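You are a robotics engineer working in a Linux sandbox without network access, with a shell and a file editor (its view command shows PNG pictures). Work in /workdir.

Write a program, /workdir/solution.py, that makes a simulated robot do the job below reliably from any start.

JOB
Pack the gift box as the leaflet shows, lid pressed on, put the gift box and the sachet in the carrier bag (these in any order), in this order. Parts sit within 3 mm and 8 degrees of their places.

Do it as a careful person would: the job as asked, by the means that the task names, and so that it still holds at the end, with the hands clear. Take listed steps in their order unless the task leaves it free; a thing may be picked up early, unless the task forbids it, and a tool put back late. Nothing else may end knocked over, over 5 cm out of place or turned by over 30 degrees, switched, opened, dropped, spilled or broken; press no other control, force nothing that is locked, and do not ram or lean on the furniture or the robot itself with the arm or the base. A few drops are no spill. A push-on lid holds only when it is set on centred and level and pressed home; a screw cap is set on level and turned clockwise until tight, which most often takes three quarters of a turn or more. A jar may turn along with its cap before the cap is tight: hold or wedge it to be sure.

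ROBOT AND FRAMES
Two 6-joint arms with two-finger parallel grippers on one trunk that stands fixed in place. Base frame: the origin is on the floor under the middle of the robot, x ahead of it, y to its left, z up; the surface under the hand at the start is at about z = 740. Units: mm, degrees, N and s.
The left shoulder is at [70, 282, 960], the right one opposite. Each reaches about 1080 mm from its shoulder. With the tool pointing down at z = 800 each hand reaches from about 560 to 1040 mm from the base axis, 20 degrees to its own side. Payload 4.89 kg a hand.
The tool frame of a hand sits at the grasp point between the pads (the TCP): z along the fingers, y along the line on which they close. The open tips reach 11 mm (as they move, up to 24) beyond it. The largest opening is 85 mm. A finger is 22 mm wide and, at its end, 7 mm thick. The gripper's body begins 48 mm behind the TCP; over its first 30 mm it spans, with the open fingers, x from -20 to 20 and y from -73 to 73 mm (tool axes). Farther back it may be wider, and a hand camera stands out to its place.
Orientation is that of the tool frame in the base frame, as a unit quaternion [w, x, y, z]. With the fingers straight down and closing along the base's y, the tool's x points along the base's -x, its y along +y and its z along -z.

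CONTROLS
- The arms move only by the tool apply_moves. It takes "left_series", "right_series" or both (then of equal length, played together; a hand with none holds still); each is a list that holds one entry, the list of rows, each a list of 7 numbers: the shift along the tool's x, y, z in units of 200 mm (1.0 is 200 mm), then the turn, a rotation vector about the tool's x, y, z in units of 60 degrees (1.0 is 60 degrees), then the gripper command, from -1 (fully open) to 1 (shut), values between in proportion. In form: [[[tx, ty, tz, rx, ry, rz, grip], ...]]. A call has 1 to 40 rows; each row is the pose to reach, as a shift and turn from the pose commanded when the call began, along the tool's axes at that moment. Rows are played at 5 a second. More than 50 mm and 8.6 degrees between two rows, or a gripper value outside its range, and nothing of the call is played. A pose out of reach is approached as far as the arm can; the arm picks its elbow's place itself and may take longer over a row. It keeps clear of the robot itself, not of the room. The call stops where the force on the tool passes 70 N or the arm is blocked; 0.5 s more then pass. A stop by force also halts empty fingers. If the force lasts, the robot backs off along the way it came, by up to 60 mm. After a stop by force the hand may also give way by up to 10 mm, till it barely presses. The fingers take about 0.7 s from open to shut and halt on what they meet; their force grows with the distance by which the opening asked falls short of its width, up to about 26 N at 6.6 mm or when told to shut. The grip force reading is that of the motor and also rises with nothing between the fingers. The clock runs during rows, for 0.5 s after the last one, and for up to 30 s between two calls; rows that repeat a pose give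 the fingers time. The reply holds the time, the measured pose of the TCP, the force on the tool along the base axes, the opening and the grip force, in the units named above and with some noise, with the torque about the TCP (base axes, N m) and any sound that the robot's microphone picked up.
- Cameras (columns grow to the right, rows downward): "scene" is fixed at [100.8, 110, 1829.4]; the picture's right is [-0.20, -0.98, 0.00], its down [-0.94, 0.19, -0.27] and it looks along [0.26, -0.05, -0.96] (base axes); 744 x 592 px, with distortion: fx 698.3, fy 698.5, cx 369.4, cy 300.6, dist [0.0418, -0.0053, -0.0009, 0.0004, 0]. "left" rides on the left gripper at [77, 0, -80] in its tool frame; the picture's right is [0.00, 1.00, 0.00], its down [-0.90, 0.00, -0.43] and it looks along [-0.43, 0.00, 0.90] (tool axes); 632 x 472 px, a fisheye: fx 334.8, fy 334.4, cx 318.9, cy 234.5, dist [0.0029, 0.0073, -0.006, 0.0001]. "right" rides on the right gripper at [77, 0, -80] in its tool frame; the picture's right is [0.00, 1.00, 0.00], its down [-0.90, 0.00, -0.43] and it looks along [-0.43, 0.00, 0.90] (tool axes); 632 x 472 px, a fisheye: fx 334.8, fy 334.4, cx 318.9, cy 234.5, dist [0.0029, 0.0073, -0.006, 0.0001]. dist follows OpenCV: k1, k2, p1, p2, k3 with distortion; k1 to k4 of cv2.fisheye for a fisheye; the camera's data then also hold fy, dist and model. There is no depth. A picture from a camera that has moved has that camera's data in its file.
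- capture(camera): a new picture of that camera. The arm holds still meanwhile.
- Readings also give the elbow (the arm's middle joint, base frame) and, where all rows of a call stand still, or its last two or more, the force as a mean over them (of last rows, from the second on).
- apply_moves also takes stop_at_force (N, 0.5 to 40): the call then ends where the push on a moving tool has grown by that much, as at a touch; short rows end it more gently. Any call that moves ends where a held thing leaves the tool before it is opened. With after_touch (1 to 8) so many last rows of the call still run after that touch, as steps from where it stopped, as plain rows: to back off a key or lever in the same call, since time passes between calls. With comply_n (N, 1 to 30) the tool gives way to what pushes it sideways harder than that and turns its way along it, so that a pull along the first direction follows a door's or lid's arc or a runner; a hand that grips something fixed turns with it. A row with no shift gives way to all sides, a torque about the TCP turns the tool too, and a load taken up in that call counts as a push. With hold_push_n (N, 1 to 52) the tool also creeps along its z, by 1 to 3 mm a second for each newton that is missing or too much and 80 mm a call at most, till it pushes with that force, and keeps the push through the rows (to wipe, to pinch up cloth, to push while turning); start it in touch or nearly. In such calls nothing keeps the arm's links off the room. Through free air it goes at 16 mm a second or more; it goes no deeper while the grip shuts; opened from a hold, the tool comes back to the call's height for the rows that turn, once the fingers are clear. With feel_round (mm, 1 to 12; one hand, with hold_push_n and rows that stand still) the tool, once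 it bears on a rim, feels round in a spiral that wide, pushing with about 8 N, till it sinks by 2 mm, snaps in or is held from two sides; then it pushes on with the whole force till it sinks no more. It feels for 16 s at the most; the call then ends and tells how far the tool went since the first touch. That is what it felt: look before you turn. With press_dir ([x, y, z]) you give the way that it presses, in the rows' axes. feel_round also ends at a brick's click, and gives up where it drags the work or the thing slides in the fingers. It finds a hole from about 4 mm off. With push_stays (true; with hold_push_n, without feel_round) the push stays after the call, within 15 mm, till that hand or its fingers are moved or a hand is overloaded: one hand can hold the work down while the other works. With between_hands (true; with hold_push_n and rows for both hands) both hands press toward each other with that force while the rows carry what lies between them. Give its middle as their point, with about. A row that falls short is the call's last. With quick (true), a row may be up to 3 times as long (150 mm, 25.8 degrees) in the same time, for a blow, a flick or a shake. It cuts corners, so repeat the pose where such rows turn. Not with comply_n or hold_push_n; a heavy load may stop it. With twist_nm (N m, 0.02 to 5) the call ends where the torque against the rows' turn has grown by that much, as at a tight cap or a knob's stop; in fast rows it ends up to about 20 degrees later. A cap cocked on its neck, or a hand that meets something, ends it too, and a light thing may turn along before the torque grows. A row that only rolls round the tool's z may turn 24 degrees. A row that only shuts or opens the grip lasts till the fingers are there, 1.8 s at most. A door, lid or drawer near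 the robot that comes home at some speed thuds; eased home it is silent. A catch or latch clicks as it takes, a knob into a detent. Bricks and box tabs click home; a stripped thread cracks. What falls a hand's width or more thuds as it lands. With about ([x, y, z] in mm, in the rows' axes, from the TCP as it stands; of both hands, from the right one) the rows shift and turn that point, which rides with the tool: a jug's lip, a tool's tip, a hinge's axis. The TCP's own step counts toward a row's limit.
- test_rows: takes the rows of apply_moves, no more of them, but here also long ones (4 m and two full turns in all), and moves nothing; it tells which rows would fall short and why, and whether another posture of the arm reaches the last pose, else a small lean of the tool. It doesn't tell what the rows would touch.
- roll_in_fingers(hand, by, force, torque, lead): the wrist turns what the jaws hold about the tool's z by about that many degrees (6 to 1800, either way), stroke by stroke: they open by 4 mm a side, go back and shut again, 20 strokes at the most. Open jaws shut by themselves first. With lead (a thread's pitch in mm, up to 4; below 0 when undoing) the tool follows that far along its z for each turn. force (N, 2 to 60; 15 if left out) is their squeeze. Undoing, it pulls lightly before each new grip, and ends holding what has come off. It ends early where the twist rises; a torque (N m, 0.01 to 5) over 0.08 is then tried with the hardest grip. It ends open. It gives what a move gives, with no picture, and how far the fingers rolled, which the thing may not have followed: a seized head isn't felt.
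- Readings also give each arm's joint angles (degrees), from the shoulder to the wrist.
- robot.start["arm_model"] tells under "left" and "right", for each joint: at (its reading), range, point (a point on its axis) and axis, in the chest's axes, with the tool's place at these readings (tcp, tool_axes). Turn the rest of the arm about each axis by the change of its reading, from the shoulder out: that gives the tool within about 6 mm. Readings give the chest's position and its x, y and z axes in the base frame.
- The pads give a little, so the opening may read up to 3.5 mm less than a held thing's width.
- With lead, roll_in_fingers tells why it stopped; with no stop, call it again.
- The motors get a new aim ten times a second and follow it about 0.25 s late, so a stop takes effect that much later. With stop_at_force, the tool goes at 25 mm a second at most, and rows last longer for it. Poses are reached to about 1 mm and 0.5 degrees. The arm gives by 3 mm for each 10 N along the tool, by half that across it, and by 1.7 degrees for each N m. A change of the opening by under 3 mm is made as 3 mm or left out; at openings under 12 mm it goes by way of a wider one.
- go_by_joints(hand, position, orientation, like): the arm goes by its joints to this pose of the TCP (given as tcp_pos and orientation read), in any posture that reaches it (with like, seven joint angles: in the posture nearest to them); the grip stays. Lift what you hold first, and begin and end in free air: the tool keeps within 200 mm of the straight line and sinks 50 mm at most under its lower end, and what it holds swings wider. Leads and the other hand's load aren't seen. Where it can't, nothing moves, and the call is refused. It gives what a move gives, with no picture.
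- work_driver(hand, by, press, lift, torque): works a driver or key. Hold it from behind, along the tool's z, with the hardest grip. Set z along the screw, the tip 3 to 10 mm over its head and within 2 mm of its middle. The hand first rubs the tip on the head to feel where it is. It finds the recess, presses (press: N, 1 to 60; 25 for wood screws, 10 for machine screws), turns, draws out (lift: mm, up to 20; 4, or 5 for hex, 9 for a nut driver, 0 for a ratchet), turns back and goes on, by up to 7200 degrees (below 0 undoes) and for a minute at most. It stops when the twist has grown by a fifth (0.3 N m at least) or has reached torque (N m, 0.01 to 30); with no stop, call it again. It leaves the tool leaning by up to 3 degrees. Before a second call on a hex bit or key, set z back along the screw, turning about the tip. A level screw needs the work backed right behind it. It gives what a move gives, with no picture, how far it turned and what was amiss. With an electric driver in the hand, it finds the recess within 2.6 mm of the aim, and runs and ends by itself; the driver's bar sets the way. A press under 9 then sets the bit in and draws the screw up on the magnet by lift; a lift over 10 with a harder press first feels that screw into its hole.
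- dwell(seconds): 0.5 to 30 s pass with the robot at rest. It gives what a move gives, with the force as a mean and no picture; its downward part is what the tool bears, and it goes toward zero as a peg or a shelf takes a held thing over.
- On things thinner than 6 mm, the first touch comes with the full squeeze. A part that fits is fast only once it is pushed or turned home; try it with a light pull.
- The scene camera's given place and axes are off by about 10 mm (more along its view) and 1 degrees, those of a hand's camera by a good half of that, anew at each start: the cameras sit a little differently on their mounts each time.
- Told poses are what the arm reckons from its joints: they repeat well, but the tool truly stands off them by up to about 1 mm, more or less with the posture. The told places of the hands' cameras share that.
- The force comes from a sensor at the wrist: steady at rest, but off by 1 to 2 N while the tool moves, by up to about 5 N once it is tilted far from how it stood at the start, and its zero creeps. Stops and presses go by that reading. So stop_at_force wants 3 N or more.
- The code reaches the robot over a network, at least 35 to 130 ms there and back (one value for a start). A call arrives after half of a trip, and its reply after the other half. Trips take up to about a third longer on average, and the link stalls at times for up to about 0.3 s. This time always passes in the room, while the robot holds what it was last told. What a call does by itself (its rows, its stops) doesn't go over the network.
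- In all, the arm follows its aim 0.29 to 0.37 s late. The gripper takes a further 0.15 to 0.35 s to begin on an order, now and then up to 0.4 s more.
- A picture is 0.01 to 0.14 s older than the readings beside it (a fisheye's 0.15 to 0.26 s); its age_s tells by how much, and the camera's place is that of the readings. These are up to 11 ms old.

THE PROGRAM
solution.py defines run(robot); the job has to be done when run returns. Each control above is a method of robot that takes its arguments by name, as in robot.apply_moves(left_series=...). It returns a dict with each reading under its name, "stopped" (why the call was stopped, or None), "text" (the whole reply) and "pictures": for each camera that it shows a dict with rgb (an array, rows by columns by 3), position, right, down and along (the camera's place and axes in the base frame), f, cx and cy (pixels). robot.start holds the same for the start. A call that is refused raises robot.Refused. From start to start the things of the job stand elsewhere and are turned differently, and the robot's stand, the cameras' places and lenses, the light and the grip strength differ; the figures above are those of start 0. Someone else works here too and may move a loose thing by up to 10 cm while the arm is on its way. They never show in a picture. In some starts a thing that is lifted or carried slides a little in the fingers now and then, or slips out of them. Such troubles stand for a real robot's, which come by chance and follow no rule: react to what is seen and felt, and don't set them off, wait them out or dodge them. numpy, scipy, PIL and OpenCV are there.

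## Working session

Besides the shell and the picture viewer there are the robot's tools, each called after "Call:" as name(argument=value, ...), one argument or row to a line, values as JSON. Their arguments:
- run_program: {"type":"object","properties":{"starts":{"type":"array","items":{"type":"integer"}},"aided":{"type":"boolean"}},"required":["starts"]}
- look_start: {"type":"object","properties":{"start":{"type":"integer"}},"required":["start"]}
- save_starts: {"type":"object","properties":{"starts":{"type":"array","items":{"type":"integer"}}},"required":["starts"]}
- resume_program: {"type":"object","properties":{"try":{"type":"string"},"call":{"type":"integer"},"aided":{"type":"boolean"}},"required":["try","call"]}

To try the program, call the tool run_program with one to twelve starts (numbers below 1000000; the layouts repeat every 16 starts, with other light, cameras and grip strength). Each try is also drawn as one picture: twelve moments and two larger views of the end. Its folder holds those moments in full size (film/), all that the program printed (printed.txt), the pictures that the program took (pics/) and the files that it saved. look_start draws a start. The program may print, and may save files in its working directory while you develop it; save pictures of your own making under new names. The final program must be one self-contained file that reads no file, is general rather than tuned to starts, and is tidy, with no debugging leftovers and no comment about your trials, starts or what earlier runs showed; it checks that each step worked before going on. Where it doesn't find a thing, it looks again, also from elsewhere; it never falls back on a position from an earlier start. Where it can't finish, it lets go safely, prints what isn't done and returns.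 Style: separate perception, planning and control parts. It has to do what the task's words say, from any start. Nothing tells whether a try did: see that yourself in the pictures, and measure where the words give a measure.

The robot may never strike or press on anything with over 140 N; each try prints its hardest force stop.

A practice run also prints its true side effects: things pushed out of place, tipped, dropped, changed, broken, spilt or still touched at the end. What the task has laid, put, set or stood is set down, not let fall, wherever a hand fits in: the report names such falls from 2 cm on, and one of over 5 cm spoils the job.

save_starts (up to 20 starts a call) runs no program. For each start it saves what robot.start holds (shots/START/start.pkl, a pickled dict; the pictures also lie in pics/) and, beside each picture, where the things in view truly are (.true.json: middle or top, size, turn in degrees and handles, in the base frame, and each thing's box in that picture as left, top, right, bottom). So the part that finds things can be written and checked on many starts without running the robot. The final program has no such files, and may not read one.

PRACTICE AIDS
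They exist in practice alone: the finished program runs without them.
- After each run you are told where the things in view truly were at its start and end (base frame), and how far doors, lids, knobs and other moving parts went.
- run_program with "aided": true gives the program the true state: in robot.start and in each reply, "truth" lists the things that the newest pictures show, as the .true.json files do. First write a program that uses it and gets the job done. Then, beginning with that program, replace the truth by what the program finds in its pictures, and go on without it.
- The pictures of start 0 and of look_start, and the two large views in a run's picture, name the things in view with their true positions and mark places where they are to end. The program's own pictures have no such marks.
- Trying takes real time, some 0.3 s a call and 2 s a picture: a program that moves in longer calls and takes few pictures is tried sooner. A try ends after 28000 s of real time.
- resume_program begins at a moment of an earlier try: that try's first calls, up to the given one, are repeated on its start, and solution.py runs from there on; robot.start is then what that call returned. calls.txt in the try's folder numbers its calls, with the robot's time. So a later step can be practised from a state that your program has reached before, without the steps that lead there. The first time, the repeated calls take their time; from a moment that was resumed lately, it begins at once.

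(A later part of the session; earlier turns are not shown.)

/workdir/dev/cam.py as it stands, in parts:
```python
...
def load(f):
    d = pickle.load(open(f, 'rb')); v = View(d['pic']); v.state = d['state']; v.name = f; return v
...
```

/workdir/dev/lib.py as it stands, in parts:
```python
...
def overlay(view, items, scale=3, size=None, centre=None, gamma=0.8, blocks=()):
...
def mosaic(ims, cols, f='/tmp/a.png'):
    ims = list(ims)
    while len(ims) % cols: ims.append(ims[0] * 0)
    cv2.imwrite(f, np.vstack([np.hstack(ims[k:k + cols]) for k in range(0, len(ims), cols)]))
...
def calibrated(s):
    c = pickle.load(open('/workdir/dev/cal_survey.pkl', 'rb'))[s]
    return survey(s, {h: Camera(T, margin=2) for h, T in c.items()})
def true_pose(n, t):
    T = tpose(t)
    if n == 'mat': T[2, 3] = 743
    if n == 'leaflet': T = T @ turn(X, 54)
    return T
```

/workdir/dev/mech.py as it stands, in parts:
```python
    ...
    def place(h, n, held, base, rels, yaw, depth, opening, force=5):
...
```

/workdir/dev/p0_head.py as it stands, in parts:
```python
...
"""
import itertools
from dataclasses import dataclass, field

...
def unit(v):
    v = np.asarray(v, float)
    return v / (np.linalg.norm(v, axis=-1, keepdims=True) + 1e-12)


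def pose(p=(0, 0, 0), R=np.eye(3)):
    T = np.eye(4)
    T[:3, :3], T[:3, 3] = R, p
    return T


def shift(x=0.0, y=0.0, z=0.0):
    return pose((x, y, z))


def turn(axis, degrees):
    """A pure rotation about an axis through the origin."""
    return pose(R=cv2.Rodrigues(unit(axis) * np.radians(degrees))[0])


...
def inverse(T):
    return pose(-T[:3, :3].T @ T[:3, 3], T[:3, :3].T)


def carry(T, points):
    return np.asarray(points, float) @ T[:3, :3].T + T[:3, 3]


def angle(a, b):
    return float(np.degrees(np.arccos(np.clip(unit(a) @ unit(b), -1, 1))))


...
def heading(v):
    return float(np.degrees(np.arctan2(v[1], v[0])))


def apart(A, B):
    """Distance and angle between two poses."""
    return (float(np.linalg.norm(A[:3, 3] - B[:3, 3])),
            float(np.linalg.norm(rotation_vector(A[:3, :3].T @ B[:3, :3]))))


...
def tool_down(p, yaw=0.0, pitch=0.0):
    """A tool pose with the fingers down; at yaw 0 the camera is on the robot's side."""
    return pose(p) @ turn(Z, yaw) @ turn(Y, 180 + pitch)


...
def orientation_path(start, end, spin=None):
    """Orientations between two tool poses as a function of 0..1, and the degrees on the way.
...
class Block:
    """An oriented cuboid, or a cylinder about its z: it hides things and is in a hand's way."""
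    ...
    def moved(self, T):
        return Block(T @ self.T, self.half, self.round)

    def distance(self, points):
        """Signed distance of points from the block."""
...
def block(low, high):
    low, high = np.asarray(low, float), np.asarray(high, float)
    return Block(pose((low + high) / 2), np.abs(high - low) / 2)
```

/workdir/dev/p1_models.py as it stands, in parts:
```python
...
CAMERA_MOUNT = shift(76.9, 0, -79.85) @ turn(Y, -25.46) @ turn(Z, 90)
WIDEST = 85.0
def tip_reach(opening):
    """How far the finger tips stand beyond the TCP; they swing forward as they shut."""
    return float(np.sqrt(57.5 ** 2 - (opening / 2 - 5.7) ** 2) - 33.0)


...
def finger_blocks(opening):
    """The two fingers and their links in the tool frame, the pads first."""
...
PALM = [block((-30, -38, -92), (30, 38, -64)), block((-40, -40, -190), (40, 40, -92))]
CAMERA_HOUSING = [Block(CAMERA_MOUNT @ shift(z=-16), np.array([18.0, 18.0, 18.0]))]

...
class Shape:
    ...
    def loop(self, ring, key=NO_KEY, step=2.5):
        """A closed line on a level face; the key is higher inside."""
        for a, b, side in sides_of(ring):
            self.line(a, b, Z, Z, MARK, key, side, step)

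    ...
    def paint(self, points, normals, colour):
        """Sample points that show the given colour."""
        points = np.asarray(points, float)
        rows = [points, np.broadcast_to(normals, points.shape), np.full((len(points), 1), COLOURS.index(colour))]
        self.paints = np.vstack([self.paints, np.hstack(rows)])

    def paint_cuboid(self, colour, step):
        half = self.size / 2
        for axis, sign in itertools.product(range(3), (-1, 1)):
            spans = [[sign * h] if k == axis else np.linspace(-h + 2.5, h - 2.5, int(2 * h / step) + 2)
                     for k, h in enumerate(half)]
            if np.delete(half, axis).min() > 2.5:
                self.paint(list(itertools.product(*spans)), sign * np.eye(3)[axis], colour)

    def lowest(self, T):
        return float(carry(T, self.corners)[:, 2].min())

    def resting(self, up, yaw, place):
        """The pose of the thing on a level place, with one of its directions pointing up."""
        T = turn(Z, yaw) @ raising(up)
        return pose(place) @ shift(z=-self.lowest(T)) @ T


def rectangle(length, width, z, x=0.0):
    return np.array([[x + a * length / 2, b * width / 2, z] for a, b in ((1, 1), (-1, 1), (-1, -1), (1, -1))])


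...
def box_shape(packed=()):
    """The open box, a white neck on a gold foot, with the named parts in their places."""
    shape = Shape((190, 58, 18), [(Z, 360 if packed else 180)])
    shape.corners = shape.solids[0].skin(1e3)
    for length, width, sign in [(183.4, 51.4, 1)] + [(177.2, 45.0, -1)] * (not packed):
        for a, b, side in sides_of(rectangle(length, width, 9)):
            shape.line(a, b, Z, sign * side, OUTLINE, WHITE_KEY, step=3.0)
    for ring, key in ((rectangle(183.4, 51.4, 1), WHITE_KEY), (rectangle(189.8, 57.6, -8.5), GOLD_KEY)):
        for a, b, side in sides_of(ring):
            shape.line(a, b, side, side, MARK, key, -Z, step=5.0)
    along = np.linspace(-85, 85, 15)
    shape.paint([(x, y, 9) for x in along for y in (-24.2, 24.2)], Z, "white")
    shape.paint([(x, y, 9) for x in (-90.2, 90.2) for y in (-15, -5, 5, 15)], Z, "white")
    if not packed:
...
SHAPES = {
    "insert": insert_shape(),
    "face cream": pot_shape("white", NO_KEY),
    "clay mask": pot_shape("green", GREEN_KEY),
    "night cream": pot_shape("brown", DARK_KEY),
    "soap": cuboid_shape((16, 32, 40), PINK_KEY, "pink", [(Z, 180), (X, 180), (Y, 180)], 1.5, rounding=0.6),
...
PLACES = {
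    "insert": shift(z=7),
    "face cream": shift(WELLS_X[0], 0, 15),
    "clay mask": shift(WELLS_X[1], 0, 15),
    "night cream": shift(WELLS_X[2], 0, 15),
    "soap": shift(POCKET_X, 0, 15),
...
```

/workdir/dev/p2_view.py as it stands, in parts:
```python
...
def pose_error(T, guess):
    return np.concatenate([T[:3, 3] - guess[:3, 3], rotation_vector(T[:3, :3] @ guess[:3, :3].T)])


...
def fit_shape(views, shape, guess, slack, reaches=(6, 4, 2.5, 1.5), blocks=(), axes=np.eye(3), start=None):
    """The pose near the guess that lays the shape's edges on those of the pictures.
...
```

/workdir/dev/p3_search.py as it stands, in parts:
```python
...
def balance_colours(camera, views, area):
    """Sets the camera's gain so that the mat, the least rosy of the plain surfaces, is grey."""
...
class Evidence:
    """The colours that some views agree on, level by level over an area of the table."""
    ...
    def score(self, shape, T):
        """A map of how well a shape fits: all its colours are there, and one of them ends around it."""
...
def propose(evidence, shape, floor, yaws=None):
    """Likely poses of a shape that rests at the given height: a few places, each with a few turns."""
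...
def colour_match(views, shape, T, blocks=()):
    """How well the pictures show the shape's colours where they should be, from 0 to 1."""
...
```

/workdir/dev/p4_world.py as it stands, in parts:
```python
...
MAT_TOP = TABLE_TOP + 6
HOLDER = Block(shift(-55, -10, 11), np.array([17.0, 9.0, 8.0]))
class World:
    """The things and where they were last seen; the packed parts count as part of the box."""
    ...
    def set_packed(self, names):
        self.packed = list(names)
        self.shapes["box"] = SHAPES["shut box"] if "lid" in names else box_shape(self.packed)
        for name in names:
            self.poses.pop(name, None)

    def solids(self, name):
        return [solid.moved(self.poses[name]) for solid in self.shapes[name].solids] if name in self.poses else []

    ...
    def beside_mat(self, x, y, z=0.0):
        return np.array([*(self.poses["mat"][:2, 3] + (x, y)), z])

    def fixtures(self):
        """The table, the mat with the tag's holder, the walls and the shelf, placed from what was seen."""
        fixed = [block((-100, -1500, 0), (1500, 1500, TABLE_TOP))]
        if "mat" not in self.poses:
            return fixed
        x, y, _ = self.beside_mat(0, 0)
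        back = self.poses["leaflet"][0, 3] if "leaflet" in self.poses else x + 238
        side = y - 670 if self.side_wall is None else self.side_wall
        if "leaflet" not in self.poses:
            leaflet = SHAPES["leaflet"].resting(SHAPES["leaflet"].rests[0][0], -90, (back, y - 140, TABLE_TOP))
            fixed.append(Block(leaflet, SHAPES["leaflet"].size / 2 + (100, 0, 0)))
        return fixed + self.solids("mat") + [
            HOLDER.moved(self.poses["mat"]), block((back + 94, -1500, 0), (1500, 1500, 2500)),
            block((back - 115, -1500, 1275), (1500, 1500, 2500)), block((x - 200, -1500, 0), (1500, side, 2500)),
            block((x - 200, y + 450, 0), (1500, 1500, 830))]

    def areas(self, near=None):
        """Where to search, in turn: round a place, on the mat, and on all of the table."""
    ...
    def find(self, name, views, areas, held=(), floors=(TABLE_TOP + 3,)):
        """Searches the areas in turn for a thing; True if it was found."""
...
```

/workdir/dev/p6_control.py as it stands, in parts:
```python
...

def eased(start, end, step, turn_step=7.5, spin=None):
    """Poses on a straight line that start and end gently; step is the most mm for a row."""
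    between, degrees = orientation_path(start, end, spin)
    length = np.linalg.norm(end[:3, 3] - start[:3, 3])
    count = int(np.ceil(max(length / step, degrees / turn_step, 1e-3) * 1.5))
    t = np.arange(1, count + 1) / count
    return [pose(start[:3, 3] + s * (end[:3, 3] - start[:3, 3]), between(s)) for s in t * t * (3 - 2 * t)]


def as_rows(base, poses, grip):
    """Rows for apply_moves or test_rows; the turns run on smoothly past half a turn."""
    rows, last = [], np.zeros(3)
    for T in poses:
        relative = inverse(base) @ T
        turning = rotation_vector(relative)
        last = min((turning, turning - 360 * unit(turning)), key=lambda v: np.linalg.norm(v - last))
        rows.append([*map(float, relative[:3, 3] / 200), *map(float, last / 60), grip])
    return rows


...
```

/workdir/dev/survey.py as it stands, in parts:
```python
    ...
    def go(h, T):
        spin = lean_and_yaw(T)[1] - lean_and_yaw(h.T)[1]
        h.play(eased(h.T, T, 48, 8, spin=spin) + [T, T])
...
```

```bash
cd /workdir && cat > dev/p5_plan.py <<'E'


# ======================================================================================
# Planning
# ======================================================================================

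# ---- The arm and the room it needs ---------------------------------------------------

SIDES = {"left": 1, "right": -1}
UPPER_ARM, FOREARM = 425.0, 392.0
ARM_RADII = np.array([50.0, 62, 62, 62, 55, 58, 62, 72])


@dataclass
class Posture:
    points: np.ndarray
    bearing: float
    roll: float


def posture(side, T):
    """Points along the arm, its bearing and the wrist's roll for a tool pose; None if out of reach."""
    sign, tool_x, tool_z = SIDES[side], T[:3, 0], T[:3, 2]
    base, wrist3 = np.array([60.0, 420.0 * sign, 960.0]), T[:3, 3] - 242 * tool_z
    radius = np.linalg.norm((wrist3 - base)[:2])
    bearing = heading(wrist3 - base) + sign * np.degrees(np.arcsin(134 / max(radius, 134)))
    across = turn(Z, bearing)[:3, 1]
    link = unit(np.cross(tool_z, across))
    wrist2 = wrist3 - 100 * link
    wrist1 = wrist2 + 127 * sign * across
    span = np.linalg.norm(wrist1 - base)
    roll = sign * heading([-link @ tool_x, np.cross(link, tool_x) @ tool_z])
    if radius < 190 or not 170 < span < 800 or abs(tool_z @ across) > 0.9:
        return None
    along, line = (UPPER_ARM ** 2 - FOREARM ** 2 + span ** 2) / (2 * span), unit(wrist1 - base)
    elbow = base + along * line + np.sqrt(UPPER_ARM ** 2 - along ** 2) * np.cross(line, across)
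    return Posture(np.array([wrist3 + 45 * tool_z, wrist3, wrist2, *np.linspace(wrist1, elbow, 5)]), bearing, roll)


@functools.cache
def gripper_skin(opening):
    """Points on the gripper, and the extra room that each needs; the finger ends come first."""
    parts = finger_blocks(opening)
    ends = np.vstack([part.skin(6) for part in parts[:4]])
    rest = np.vstack([part.skin(14) for part in parts[4:] + PALM + CAMERA_HOUSING])
    return np.vstack([ends, rest]), np.concatenate([np.zeros(len(ends)), np.full(len(rest), 3.0)])


def clearance(side, T, opening, blocks, load=np.zeros((0, 3))):
    """The least distance of the arm, the gripper and its load from the blocks; negative if out of reach."""
    arm = posture(side, T)
    if arm is None or abs(arm.roll) > 170:
        return -1e3
    skin, extra = gripper_skin(round(opening))
    points = np.vstack([carry(T, skin), carry(T, load), arm.points])
    extra = np.concatenate([extra, np.zeros(len(load)), ARM_RADII])
    return min((part.distance(points) - extra).min() for part in blocks)


def eased(start, end, step, spin=None):
    """Poses on a straight line that start and end gently; step is the most mm for a row."""
    between, degrees = orientation_path(start, end, spin)
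    length = np.linalg.norm(end[:3, 3] - start[:3, 3])
    count = int(np.ceil(max(length / step, degrees / 7.5, 1e-3) * 1.5))
    t = np.arange(1, count + 1) / count
    return [pose(start[:3, 3] + s * (end[:3, 3] - start[:3, 3]), between(s)) for s in t * t * (3 - 2 * t)]


def path_through(side, stops, step):
    """Poses from stop to stop; the wrist goes the way round that its joint allows."""
    path = []
    for start, end in zip(stops, stops[1:]):
        a, b = posture(side, start), posture(side, end)
        spin = b.bearing - a.bearing + SIDES[side] * (b.roll - a.roll) if a and b else None
        if max(apart(start, end)) > 0.05:
            path += eased(start, end, step, spin)
    return path or stops[-1:]


def at_height(T, z):
    return pose((*T[:2, 3], max(z, T[2, 3])), T[:3, :3])


# ---- Grasps --------------------------------------------------------------------------

@dataclass(eq=False)
class Grasp:
    """The tool's pose in a thing's frame, the width held, and the openings to take and to let go."""
    T: np.ndarray
    width: float
    opening: float
    release: float
    cost: float = 0.0


def grasp_at(point, yaw, width, opening, release, lean=0, depth=0.0):
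    """A grasp whose tips go some depth past a point; with no lean it comes from the thing's top."""
    T = tool_down(point, yaw, lean) @ shift(z=depth - tip_reach(width))
    return Grasp(T, width, opening, release, 0.1 * abs(depth - 5) * bool(lean))


def leaning_grasps(point, yaw, width, opening, depths):
    """Grasps from all sides round one closing line, to stand up or turn what has toppled."""
    leans = [sign * lean for lean in (30, 45, 60, 90, 120, 135, 150) for sign in (1, -1)] + [180]
    return [grasp_at(point, yaw, width, opening, min(width + 12, opening), lean, depth)
            for lean in leans for depth in depths]


POT_GRASPS = [grasp_at((0, 0, 6.5), 0, 34, 52, 44)]
# The grasps that fit the room at a thing's final place.
SEATING_GRASPS = {
    "insert": [grasp_at((-2.75, 0, -1), yaw, 9.5, 28, 24) for yaw in (90, -90)],
    "face cream": POT_GRASPS,
    "clay mask": POT_GRASPS,
    "night cream": POT_GRASPS,
    "soap": [grasp_at((0, 0, 6.5), 0, 32, 50, 42)],
    "tag": [grasp_at((0, 0, 10), 0, 2, 16, 12.5)],
    "lid": [grasp_at((-10, 0, 2), 0, 58, 72, 68)],
    "box": [grasp_at((0, 0, 3.5), 0, 58, 76, 65)],
    "sachet": [grasp_at((0, 0, 30.5), 0, 2.5, 34, 16)],
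}
OTHER_GRASPS = {name: leaning_grasps((0, 0, 0), 0, 34, 52, [5]) for name in ("face cream", "clay mask", "night cream")}
OTHER_GRASPS["soap"] = (leaning_grasps((0, 0, 0), 0, 32, 48, [4, -4]) + leaning_grasps((0, 0, 0), 90, 16, 32, [4])
                        + [grasp_at((0, 0, 6.5), 90, 16, 32, 28)])
OTHER_GRASPS["sachet"] = leaning_grasps((0, 0, -26), 0, 76.5, WIDEST, [6, 0])


@dataclass
class Hold:
    """A pose of a thing at which one hand has room for one grasp."""
    T: np.ndarray
    cost: float


@dataclass
class Transfer:
    """One carry of a thing; it is final if it ends at the thing's goal."""
    side: str
    grasp: Grasp
    start: np.ndarray
    end: np.ndarray
    cost: float
    final: bool


def links(start, end, extra=0.0, final=False):
    """The carries between two sets of holds."""
    return [Transfer(side, grasp, hold.T, end[side, grasp].T, hold.cost + end[side, grasp].cost + extra, final)
            for (side, grasp), hold in start.items() if (side, grasp) in end]


def cheapest(transfers):
    return min((transfer.cost for transfer in transfers), default=np.inf)


HOVER = 75.0
SAFE_HEIGHT = 880.0


class Planner:
    """Finds routes, viewpoints and carries in the world as it is known."""

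    def __init__(self, world):
        self.world = world

    def parking(self, side):
        if side == "left":
            return tool_down((330, 540, 1050))
        wall = self.world.side_wall
        return tool_down((310, -330 if wall is None else min(wall + 230, -300), 1070))

    def obstacles(self, side, but=()):
        parked = self.parking("right" if side == "left" else "left")
        return self.world.fixtures() + self.world.blocks(but) + [block((-70, -80, -310), (110, 80, 20)).moved(parked)]

    def routes(self, side, start, end, opening, load=None, but=()):
        """Free ways from pose to pose, the lowest first: up, across and down."""
        blocks = self.obstacles(side, but)
        skin = np.zeros((0, 3)) if load is None else np.vstack([part.skin(10) for part in load])
        tight = min(clearance(side, T, opening, blocks, skin) for T in (start, end))
        lowest = max(start[2, 3], end[2, 3], SAFE_HEIGHT if load is None else 0)
        middle = self.world.beside_mat(0, -40) if "mat" in self.world.poses else np.array([400.0, 0, 0])
        for wanted, detour, rise in itertools.product((18, min(tight, 8) - 1), (False, True),
                                                      (0, 20, 45, 75, 110, 150, 200, 250)):
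            if rise and lowest + rise > 1100:
                continue
            up, down = at_height(start, lowest + rise), at_height(end, lowest + rise)
            halfway = path_through(side, [up, down], 45)
            between = [pose(middle + up[2, 3] * Z, halfway[len(halfway) // 2][:3, :3])] * detour
            legs = [([up, *between, down], wanted), ([start, up], min(tight, 8) - 1), ([down, end], min(tight, 8) - 1)]
            if all(clearance(side, T, opening, blocks, skin) >= need
                   for stops, need in legs for T in path_through(side, stops, 35)):
                yield [start, up, *between, down, end]

    def viewpoint(self, side, target, yaw, pitch, distance, load=None):
        """A free pose from which the camera sees the target, or None."""
        blocks = self.obstacles(side)
        skin = np.zeros((0, 3)) if load is None else np.vstack([part.skin(10) for part in load])
        for farther, swing in itertools.product((0, 40, 90), (0, 20, -20)):
            T = tool_down((0, 0, 0), yaw + swing, pitch)
            T[:3, 3] = target - carry(T, CAMERA_MOUNT[:3, 3] + (distance + farther) * unit([-0.3, 0, 0.95]))
            if T[2, 3] > 850 and clearance(side, T, WIDEST, blocks, skin) > 18:
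                return T
        return None

    def grip_room(self, side, T, grasp, blocks, above=40.0):
        """The clearance for coming to a tool pose, shutting there, and lifting."""
        room = np.inf
        for A, opening in ((T, grasp.opening), (T, grasp.width), (T @ shift(z=-30), grasp.opening),
                           (T @ shift(z=-HOVER), grasp.opening), (shift(z=above) @ T, grasp.width)):
            if room > 0:
                room = min(room, clearance(side, A, opening, blocks))
        return room

    def holds(self, poses, grasps, but, above=40.0, liking=lambda T: 0.0):
        """For each hand and grasp, the best of some equal poses of a thing."""
        found = {}
        for side in SIDES:
            blocks = self.obstacles(side, but)
            for T, grasp in itertools.product(poses, grasps):
                tool = T @ grasp.T
                lean, arm = angle(tool[:3, 2], -Z), None
                if lean < 63 and abs(tool[2, 1]) < 0.4:
                    arm = posture(side, tool)
                if arm is None:
                    continue
                cost = grasp.cost / 2 + (lean / 45) ** 2 + (arm.roll / 160) ** 4 + abs(arm.roll) / 400 + liking(tool)
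                if (side, grasp) in found and found[side, grasp].cost < cost:
                    continue
                room = self.grip_room(side, tool, grasp, blocks, above)
                cost += (max(0.0, 12 - room) / 8) ** 2
                if room > 1.5 and ((side, grasp) not in found or cost < found[side, grasp].cost):
                    found[side, grasp] = Hold(T, cost)
        return found

    def resting_holds(self, name, T, but=()):
        poses = [T @ S for S in self.world.shapes[name].symmetries]
        return self.holds(poses, SEATING_GRASPS[name] + OTHER_GRASPS.get(name, []), [name, *but])

    def seat_holds(self, name):
        """Holds at a part's place in the box; pots and soap best with the camera over the empty end."""
        box = self.world.poses["box"]
        poses = [box @ flip @ PLACES[name] for flip in self.world.shapes["box"].symmetries]
        if name != "insert":
            poses.append(poses[0] @ turn(Z, 180))
        side_liked = box[:3, 0] * (name in OTHER_GRASPS)
        return self.holds(poses, SEATING_GRASPS[name], [name, "box"], 90, lambda tool: -0.5 * tool[:3, 0] @ side_liked)

    def free_spots(self, name, shun=None):
        """A few places on the mat with the most room round them."""
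        reach = np.linalg.norm(self.world.shapes[name].size[:2]) / 2
        mat = self.world.solids("mat")[0]
        grid = np.array([self.world.beside_mat(x, y, MAT_TOP) for x in range(-120, 121, 15) for y in range(-240, 241, 15)])
        grid = grid[mat.moved(shift(z=1e-3)).distance(grid) <= 0]
        edge = (mat.half[:2] - np.abs(carry(inverse(mat.T), grid)[:, :2])).min(axis=1)
        grid = grid[edge > min(reach + 15, 70)]
        blocks = self.world.blocks(but=[name]) + [HOLDER.moved(mat.T)] + list(shun or [])
        room = np.min([part.distance(grid + 12 * Z) for part in blocks], axis=0) - reach
        merit = np.where(room > 8, np.minimum(room, 70) - 0.1 * np.linalg.norm(grid[:, :2] - (450, 0), axis=1), -np.inf)
        spots = []
        while len(spots) < 3 and np.isfinite(merit.max()):
            spots.append(grid[merit.argmax()])
            merit[np.linalg.norm(grid - spots[-1], axis=1) < 70] = -np.inf
        return spots

    def stages(self, name, shun=None):
        """Holds at free spots, with the thing upright or, if it has other grasps, lying."""
        shape = self.world.shapes[name]
        rests = shape.rests[:2 if name in OTHER_GRASPS else 1]
        poses = [shape.resting(up, yaw, spot) for spot in self.free_spots(name, shun) for up, period in rests
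                 for yaw in range(0, (360 if up[2] < 0.9 else period) or 1, 45)]
        blocks = self.world.blocks(but=[name]) + [HOLDER.moved(self.world.poses["mat"])]
        skin = np.vstack([part.skin(10) for part in shape.solids])
        return [self.resting_holds(name, T) for T in poses
                if min(part.distance(carry(T, skin)).min() for part in blocks) > 10]

    def transfers(self, name, start, goal, direct=True):
        """The first carries of the ways from some holds to others, the best first; by way of the mat if need be."""
        found = links(start, goal, final=True) if direct else []
        if not found and start and goal:
            stages = self.stages(name)
            to_go = [cheapest(links(stage, goal)) for stage in stages]
            for _ in range(2):
                to_go = [min(to_go[k], *(cheapest(links(stage, other, 4 + cost)) for other, cost in zip(stages, to_go)))
                         for k, stage in enumerate(stages)]
            found = [transfer for stage, cost in zip(stages, to_go) if np.isfinite(cost)
                     for transfer in links(start, stage, cost)]
        return sorted(found, key=lambda transfer: transfer.cost)
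E
python - <<'E'
p='/workdir/dev/p0_head.py'; s=open(p).read()
s=s.replace("import itertools\n","import functools\nimport itertools\n")
open(p,'w').write(s)
p='/workdir/dev/p1_models.py'; s=open(p).read()
s=s.replace('''CAMERA_HOUSING = [Block(CAMERA_MOUNT @ shift(z=-16), np.array([18.0, 18.0, 18.0]))]''','''CAMERA_HOUSING = [Block(CAMERA_MOUNT @ shift(z=-16), np.full(3, 18.0)), block((40, -12, -135), (85, 12, -105))]''')
s=s.replace('''    shape.corners = shape.solids[0].skin(1e3)
    shape.loop(rectangle(420, 326, 0)''','''    shape.corners = shape.solids[0].skin(1e3)
    shape.solids = [block((-210, -163, -20), (210, 163, 2))]
    shape.loop(rectangle(420, 326, 0)''')
open(p,'w').write(s)
p='/workdir/dev/p4_world.py'; s=open(p).read()
s=s.replace('''        return fixed + self.solids("mat") + [''','''        if "bag" not in self.poses:
            fixed.append(block((x - 70, y - 600, 0), (x + 110, y - 285, 975)))
        return fixed + self.solids("mat") + [''')
open(p,'w').write(s)
p='/workdir/dev/p6_control.py'; s=open(p).read()
a=s.index('def eased'); b=s.index('def as_rows')
s=s[:a]+s[b:]
open(p,'w').write(s)
E
cat >> dev/lib.py <<'E'
QUIET = [True]
def LOG(*a):
    if not QUIET[0]: print(*a)
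def true_world(s):
    """World from the survey pictures of start s (16..31)."""
    f = f'/workdir/dev/world{s}.pkl'
    w = World()
    if not os.path.exists(f):
        cams, VL, VR, tr = calibrated(s)
        balance_colours(cams['left'], VL[:4], [(250, 600), (-100, 350)])
        for n in ('mat', 'leaflet'): w.poses[n] = true_pose(n, tr[n])
        w.poses['bag'] = true_pose('bag', tr['bag'])
        for n in ['box', 'insert', 'lid', 'sachet', 'clay mask', 'night cream', 'soap', 'face cream', 'tag']:
            assert w.find(n, VL, w.areas(tr[n]['centre'])[(1 if n in ('box', 'insert', 'lid', 'sachet') else 0):]), n
        pickle.dump(w.poses, open(f, 'wb'))
    w.poses = pickle.load(open(f, 'rb')); w.side_wall = w.poses['bag'][1, 3] - 262
    return w
E
cat > /tmp/t7.py <<'E'
exec(open('/workdir/dev/lib.py').read())
def desc(t):
    a,b=t.start@t.grasp.T,t.end@t.grasp.T
    return '%s%s(c%.1f%s)'%(t.side[0].upper(),'' if t.final else '>%d,%d,T%d'%(*t.end[:2,3],angle(t.end[:3,2],Z)),t.cost,'' if max(angle(a[:3,2],-Z),angle(b[:3,2],-Z))<25 else ' lean %d/%d'%(angle(a[:3,2],-Z),angle(b[:3,2],-Z)))
for s in eval(sys.argv[1]):
    w=true_world(s); pl=Planner(w); t0=time.time(); o=[]
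    for n in list(PLACES)+['box','sachet']:
        seq=[]
        for k in range(4):
            if n in PLACES: goal=pl.seat_holds(n)
            else:
                B=w.poses['bag']; B=B@turn(Z,180) if B[1,0]<0 else B
                P=B@shift(-17,0,-59+25.5) if n=='box' else B@shift(98,0,-59+47.5)@turn(Z,90)
                goal=pl.holds([P,P@turn(Z,180)],SEATING_GRASPS[n],[n,'bag','box'],170)
            T=pl.transfers(n,pl.resting_holds(n,w.poses[n]),goal)
            if not T: seq.append('NONE(goal %d)'%len(goal)); break
            seq.append(desc(T[0])); w.poses[n]=T[0].end
            if T[0].final: break
        if n=='insert': w.poses['box']=w.poses[n]@inverse(PLACES[n])
        if n in PLACES: w.set_packed(w.packed+[n])
        if n=='lid': w.poses['box']=w.poses['box']@shift(z=16.5)
        o.append(n[:3]+' '+' '.join(seq))
    print(s%16,'%.0fs'%(time.time()-t0),'|'.join(o),flush=True)
E
export OMP_NUM_THREADS=1; (python /tmp/t7.py "range(16,24)" > /tmp/o1 2>&1 &  python /tmp/t7.py "range(24,32)" > /tmp/o2 2>&1; wait); cat /tmp/o1 /tmp/o2
```

```text
0 3s ins L(c0.2)|fac R(c-0.3)|cla R(c-0.3)|nig R(c-0.3)|soa R(c-0.3)|tag R(c0.2)|lid L(c0.3)|box R(c0.4)|sac NONE(goal 2)
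1 3s ins R(c0.2)|fac L(c-0.3)|cla L(c-0.3)|nig L(c-0.3)|soa L(c-0.2)|tag R(c0.2)|lid R(c0.3)|box R(c0.4)|sac NONE(goal 2)
2 3s ins L(c0.1)|fac L(c0.1)|cla R(c-0.2)|nig R(c-0.3)|soa R(c-0.2)|tag R(c0.2)|lid R(c0.3)|box R(c0.5)|sac R(c0.1)
3 3s ins R(c0.1)|fac R(c-0.3)|cla R(c-0.3)|nig R(c-0.3)|soa R(c-0.2)|tag R(c0.2)|lid L(c0.3)|box R(c0.4)|sac R(c0.2)
4 3s ins R(c0.2)|fac R(c0.1)|cla L(c-0.3)|nig L(c-0.3)|soa L(c-0.2)|tag R(c0.2)|lid L(c0.3)|box R(c0.4)|sac L(c0.2)
Traceback (most recent call last):
  File "/tmp/t7.py", line 6, in <module>
    w=true_world(s); pl=Planner(w); t0=time.time(); o=[]
  File "<string>", line 63, in true_world
AssertionError: tag
8 11s ins L(c0.1)|fac L(c-0.3)|cla R(c0.3)|nig L(c-0.2)|soa L>444,299,T0(c0.2) L(c-0.2)|tag R(c0.2)|lid R(c0.3)|box R(c0.5)|sac L(c0.1)
Traceback (most recent call last):
  File "/tmp/t7.py", line 6, in <module>
    w=true_world(s); pl=Planner(w); t0=time.time(); o=[]
  File "<string>", line 63, in true_world
AssertionError: tag
```

```bash
cd /workdir && cat > /tmp/t4.py <<'E'
exec(open('/workdir/dev/lib.py').read())
ims=[]
for s in (21,25,27):
    cams,VL,VR,tr=calibrated(s)
    balance_colours(cams['left'],VL[:4],[(250,600),(-100,350)])
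    sh=SHAPES['tag']; t=tr['tag']; T=true_pose('tag',t)
    f=fit_shape(VL,sh,T,[3,3,1,2,2,4],(3,2,1.5))
    c=t['centre']
    ev=Evidence(VL,[(c[0]-60,c[0]+60),(c[1]-60,c[1]+60)],3,[])
    print(s,f.support,colour_match(VL,sh,f.T),ev.score(sh,sh.resting(Z,t['yaw'],(0,0,743)))[19:22,19:22].round(2).tolist(),[(pose_error(P,T)[:3].round(),round(angle(P[:3,2],Z))) for P in propose(ev,sh,743)][:5])
    print(carry(inverse(true_pose('mat',tr['mat'])),c))
    for v in [VL[k] for k in (1,2,3,4,5,6)]:
        ims.append(overlay(v,[(sh,f.T)],4,(240,240),gamma=1))
mosaic(ims,6)
E
python /tmp/t4.py
```

```text
21 0.7878414204123163 0.0 [[0.18000000715255737, 0.15000000596046448, 0.12999999523162842], [0.2199999988079071, 0.23000000417232513, 0.2199999988079071], [-0.03999999910593033, -0.03999999910593033, -0.029999999329447746]] [(array([ 0.,  0., -3.]), 0)]
[-55.56  -9.92  23.  ]
25 0.6707519335371518 0.0 [[0.23999999463558197, 0.25999999046325684, 0.25999999046325684], [0.25999999046325684, 0.28999999165534973, 0.2800000011920929], [0.009999999776482582, 0.009999999776482582, 0.009999999776482582]] [(array([ 0.,  0., -3.]), 0)]
[-54.83  -9.96  23.  ]
27 0.6279290842612906 0.0 [[0.28999999165534973, 0.28999999165534973, 0.2800000011920929], [0.14000000059604645, 0.15000000596046448, 0.14000000059604645], [-0.07000000029802322, -0.07999999821186066, -0.09000000357627869]] [(array([-3.,  0., -3.]), 0)]
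[-55. -10.  23.]
```

View /tmp/a.png

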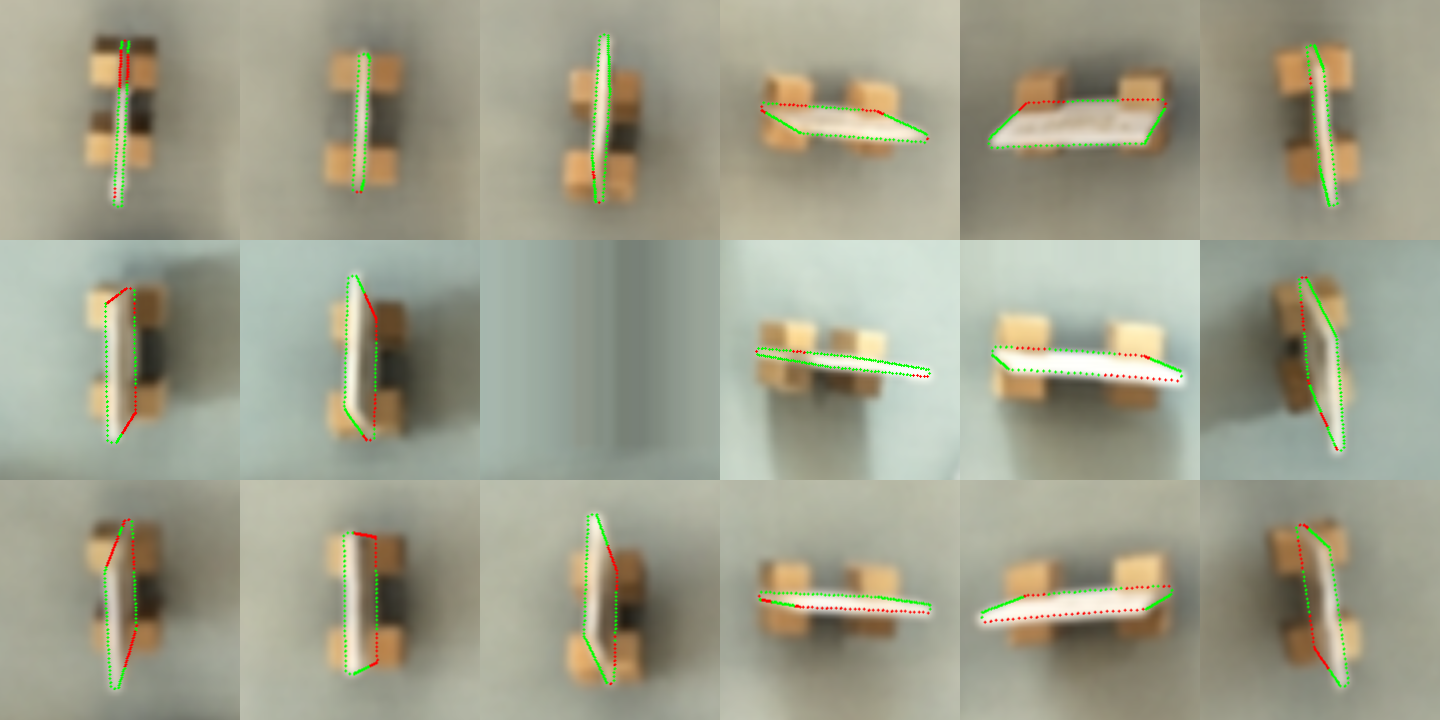

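```bash
cd /workdir && python - <<'E'
p='/workdir/dev/p1_models.py'; s=open(p).read()
a=s.index('    def paint_cuboid'); b=s.index('    def lowest')
s=s[:a]+'''    def paint_cuboid(self, colour, step):
        inner = np.maximum(self.size / 2 - 2.5, 0)
        for axis, sign in itertools.product(range(3), (-1, 1)):
            spans = [np.unique(np.linspace(-h, h, int(2 * h / step) + 3)) for h in inner]
            spans[axis] = [sign * self.size[axis] / 2]
            self.paint(list(itertools.product(*spans)), sign * np.eye(3)[axis], colour)

'''+s[b:]
open(p,'w').write(s)
p='/workdir/dev/p5_plan.py'; s=open(p).read()
s=s.replace('leaning_grasps((0, 0, -26), 0, 76.5','leaning_grasps((0, 0, -26), 90, 76.5')
open(p,'w').write(s)
E
export OMP_NUM_THREADS=1; (python /tmp/t7.py "[16,17,21,22,23,24,25]" > /tmp/o1 2>&1 &  python /tmp/t7.py "range(26,32)" > /tmp/o2 2>&1; wait); cat /tmp/o1 /tmp/o2
```

```text
0 17s ins L(c0.2)|fac R(c-0.3)|cla R(c-0.3)|nig R(c-0.3)|soa R(c-0.3)|tag R(c0.2)|lid L(c0.3)|box R(c0.4)|sac L>380,32,T99(c8.0) L>395,-43,T0(c3.3 lean 54/44) R(c0.1)
1 19s ins R(c0.2)|fac L(c-0.3)|cla L(c-0.3)|nig L(c-0.3)|soa L(c-0.2)|tag R(c0.2)|lid R(c0.3)|box R(c0.4)|sac L>396,-44,T99(c7.8) L>396,-44,T0(c3.3 lean 54/44) R(c0.0)
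5 3s ins L(c0.2)|fac R(c-0.2)|cla R(c-0.4)|nig R(c-0.4)|soa R(c-0.3)|tag R(c0.2)|lid R(c0.3)|box R(c0.4)|sac R(c0.3)
6 3s ins L(c0.2)|fac R(c-0.3)|cla R(c-0.3)|nig R(c-0.3)|soa R(c0.5)|tag R(c0.2)|lid R(c0.3)|box R(c0.4)|sac L(c0.3)
7 3s ins R(c0.2)|fac R(c-0.3)|cla R(c-0.2)|nig L(c0.3)|soa R(c-0.2)|tag R(c0.2)|lid L(c0.2)|box R(c0.4)|sac L(c0.1)
8 11s ins L(c0.1)|fac L(c-0.3)|cla R(c0.3)|nig L(c-0.2)|soa L>444,299,T0(c0.2) L(c-0.2)|tag R(c0.2)|lid R(c0.3)|box R(c0.5)|sac L(c0.1)
9 12s ins R(c0.3)|fac R(c0.3)|cla R(c0.3)|nig L(c0.6)|soa R>389,-57,T0(c4.6 lean 29/59) L(c0.7)|tag R(c0.2)|lid L(c0.2)|box R(c0.4)|sac R(c0.4)
10 25s ins R(c0.2)|fac L(c-0.3)|cla L>389,251,T89(c7.5) R>389,251,T0(c2.6 lean 44/45) L(c-0.3)|nig L(c-0.3)|soa L(c-0.3)|tag R(c0.2)|lid R(c0.3)|box R(c0.5)|sac L(c0.2)
11 34s ins R(c0.2)|fac R(c-0.3)|cla R>336,223,T0(c0.4 lean 15/30) R(c-0.3)|nig L>351,-77,T89(c6.6) L>351,-77,T0(c2.6 lean 44/44) R(c-0.3)|soa R(c-0.2)|tag R(c0.2)|lid L(c0.3)|box R(c0.4)|sac R(c0.1)
12 3s ins R(c0.1)|fac R(c-0.2)|cla R(c-0.3)|nig R(c-0.2)|soa R(c0.0)|tag R(c0.2)|lid L(c0.3)|box R(c0.4)|sac R(c0.1)
13 3s ins R(c0.2)|fac R(c-0.3)|cla R(c-0.3)|nig R(c-0.3)|soa R(c-0.3)|tag R(c0.2)|lid L(c0.2)|box R(c0.4)|sac R(c0.1)
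14 13s ins R(c0.1)|fac R(c-0.3)|cla R(c-0.3)|nig R(c-0.3)|soa R>424,180,T0(c3.9 lean 29/59) R(c0.0)|tag R(c0.2)|lid L(c0.2)|box R(c0.5)|sac L(c0.2)
15 3s ins L(c0.1)|fac R(c-0.4)|cla L(c0.2)|nig R(c-0.2)|soa R(c-0.2)|tag R(c0.2)|lid R(c0.3)|box R(c0.5)|sac R(c0.1)
```

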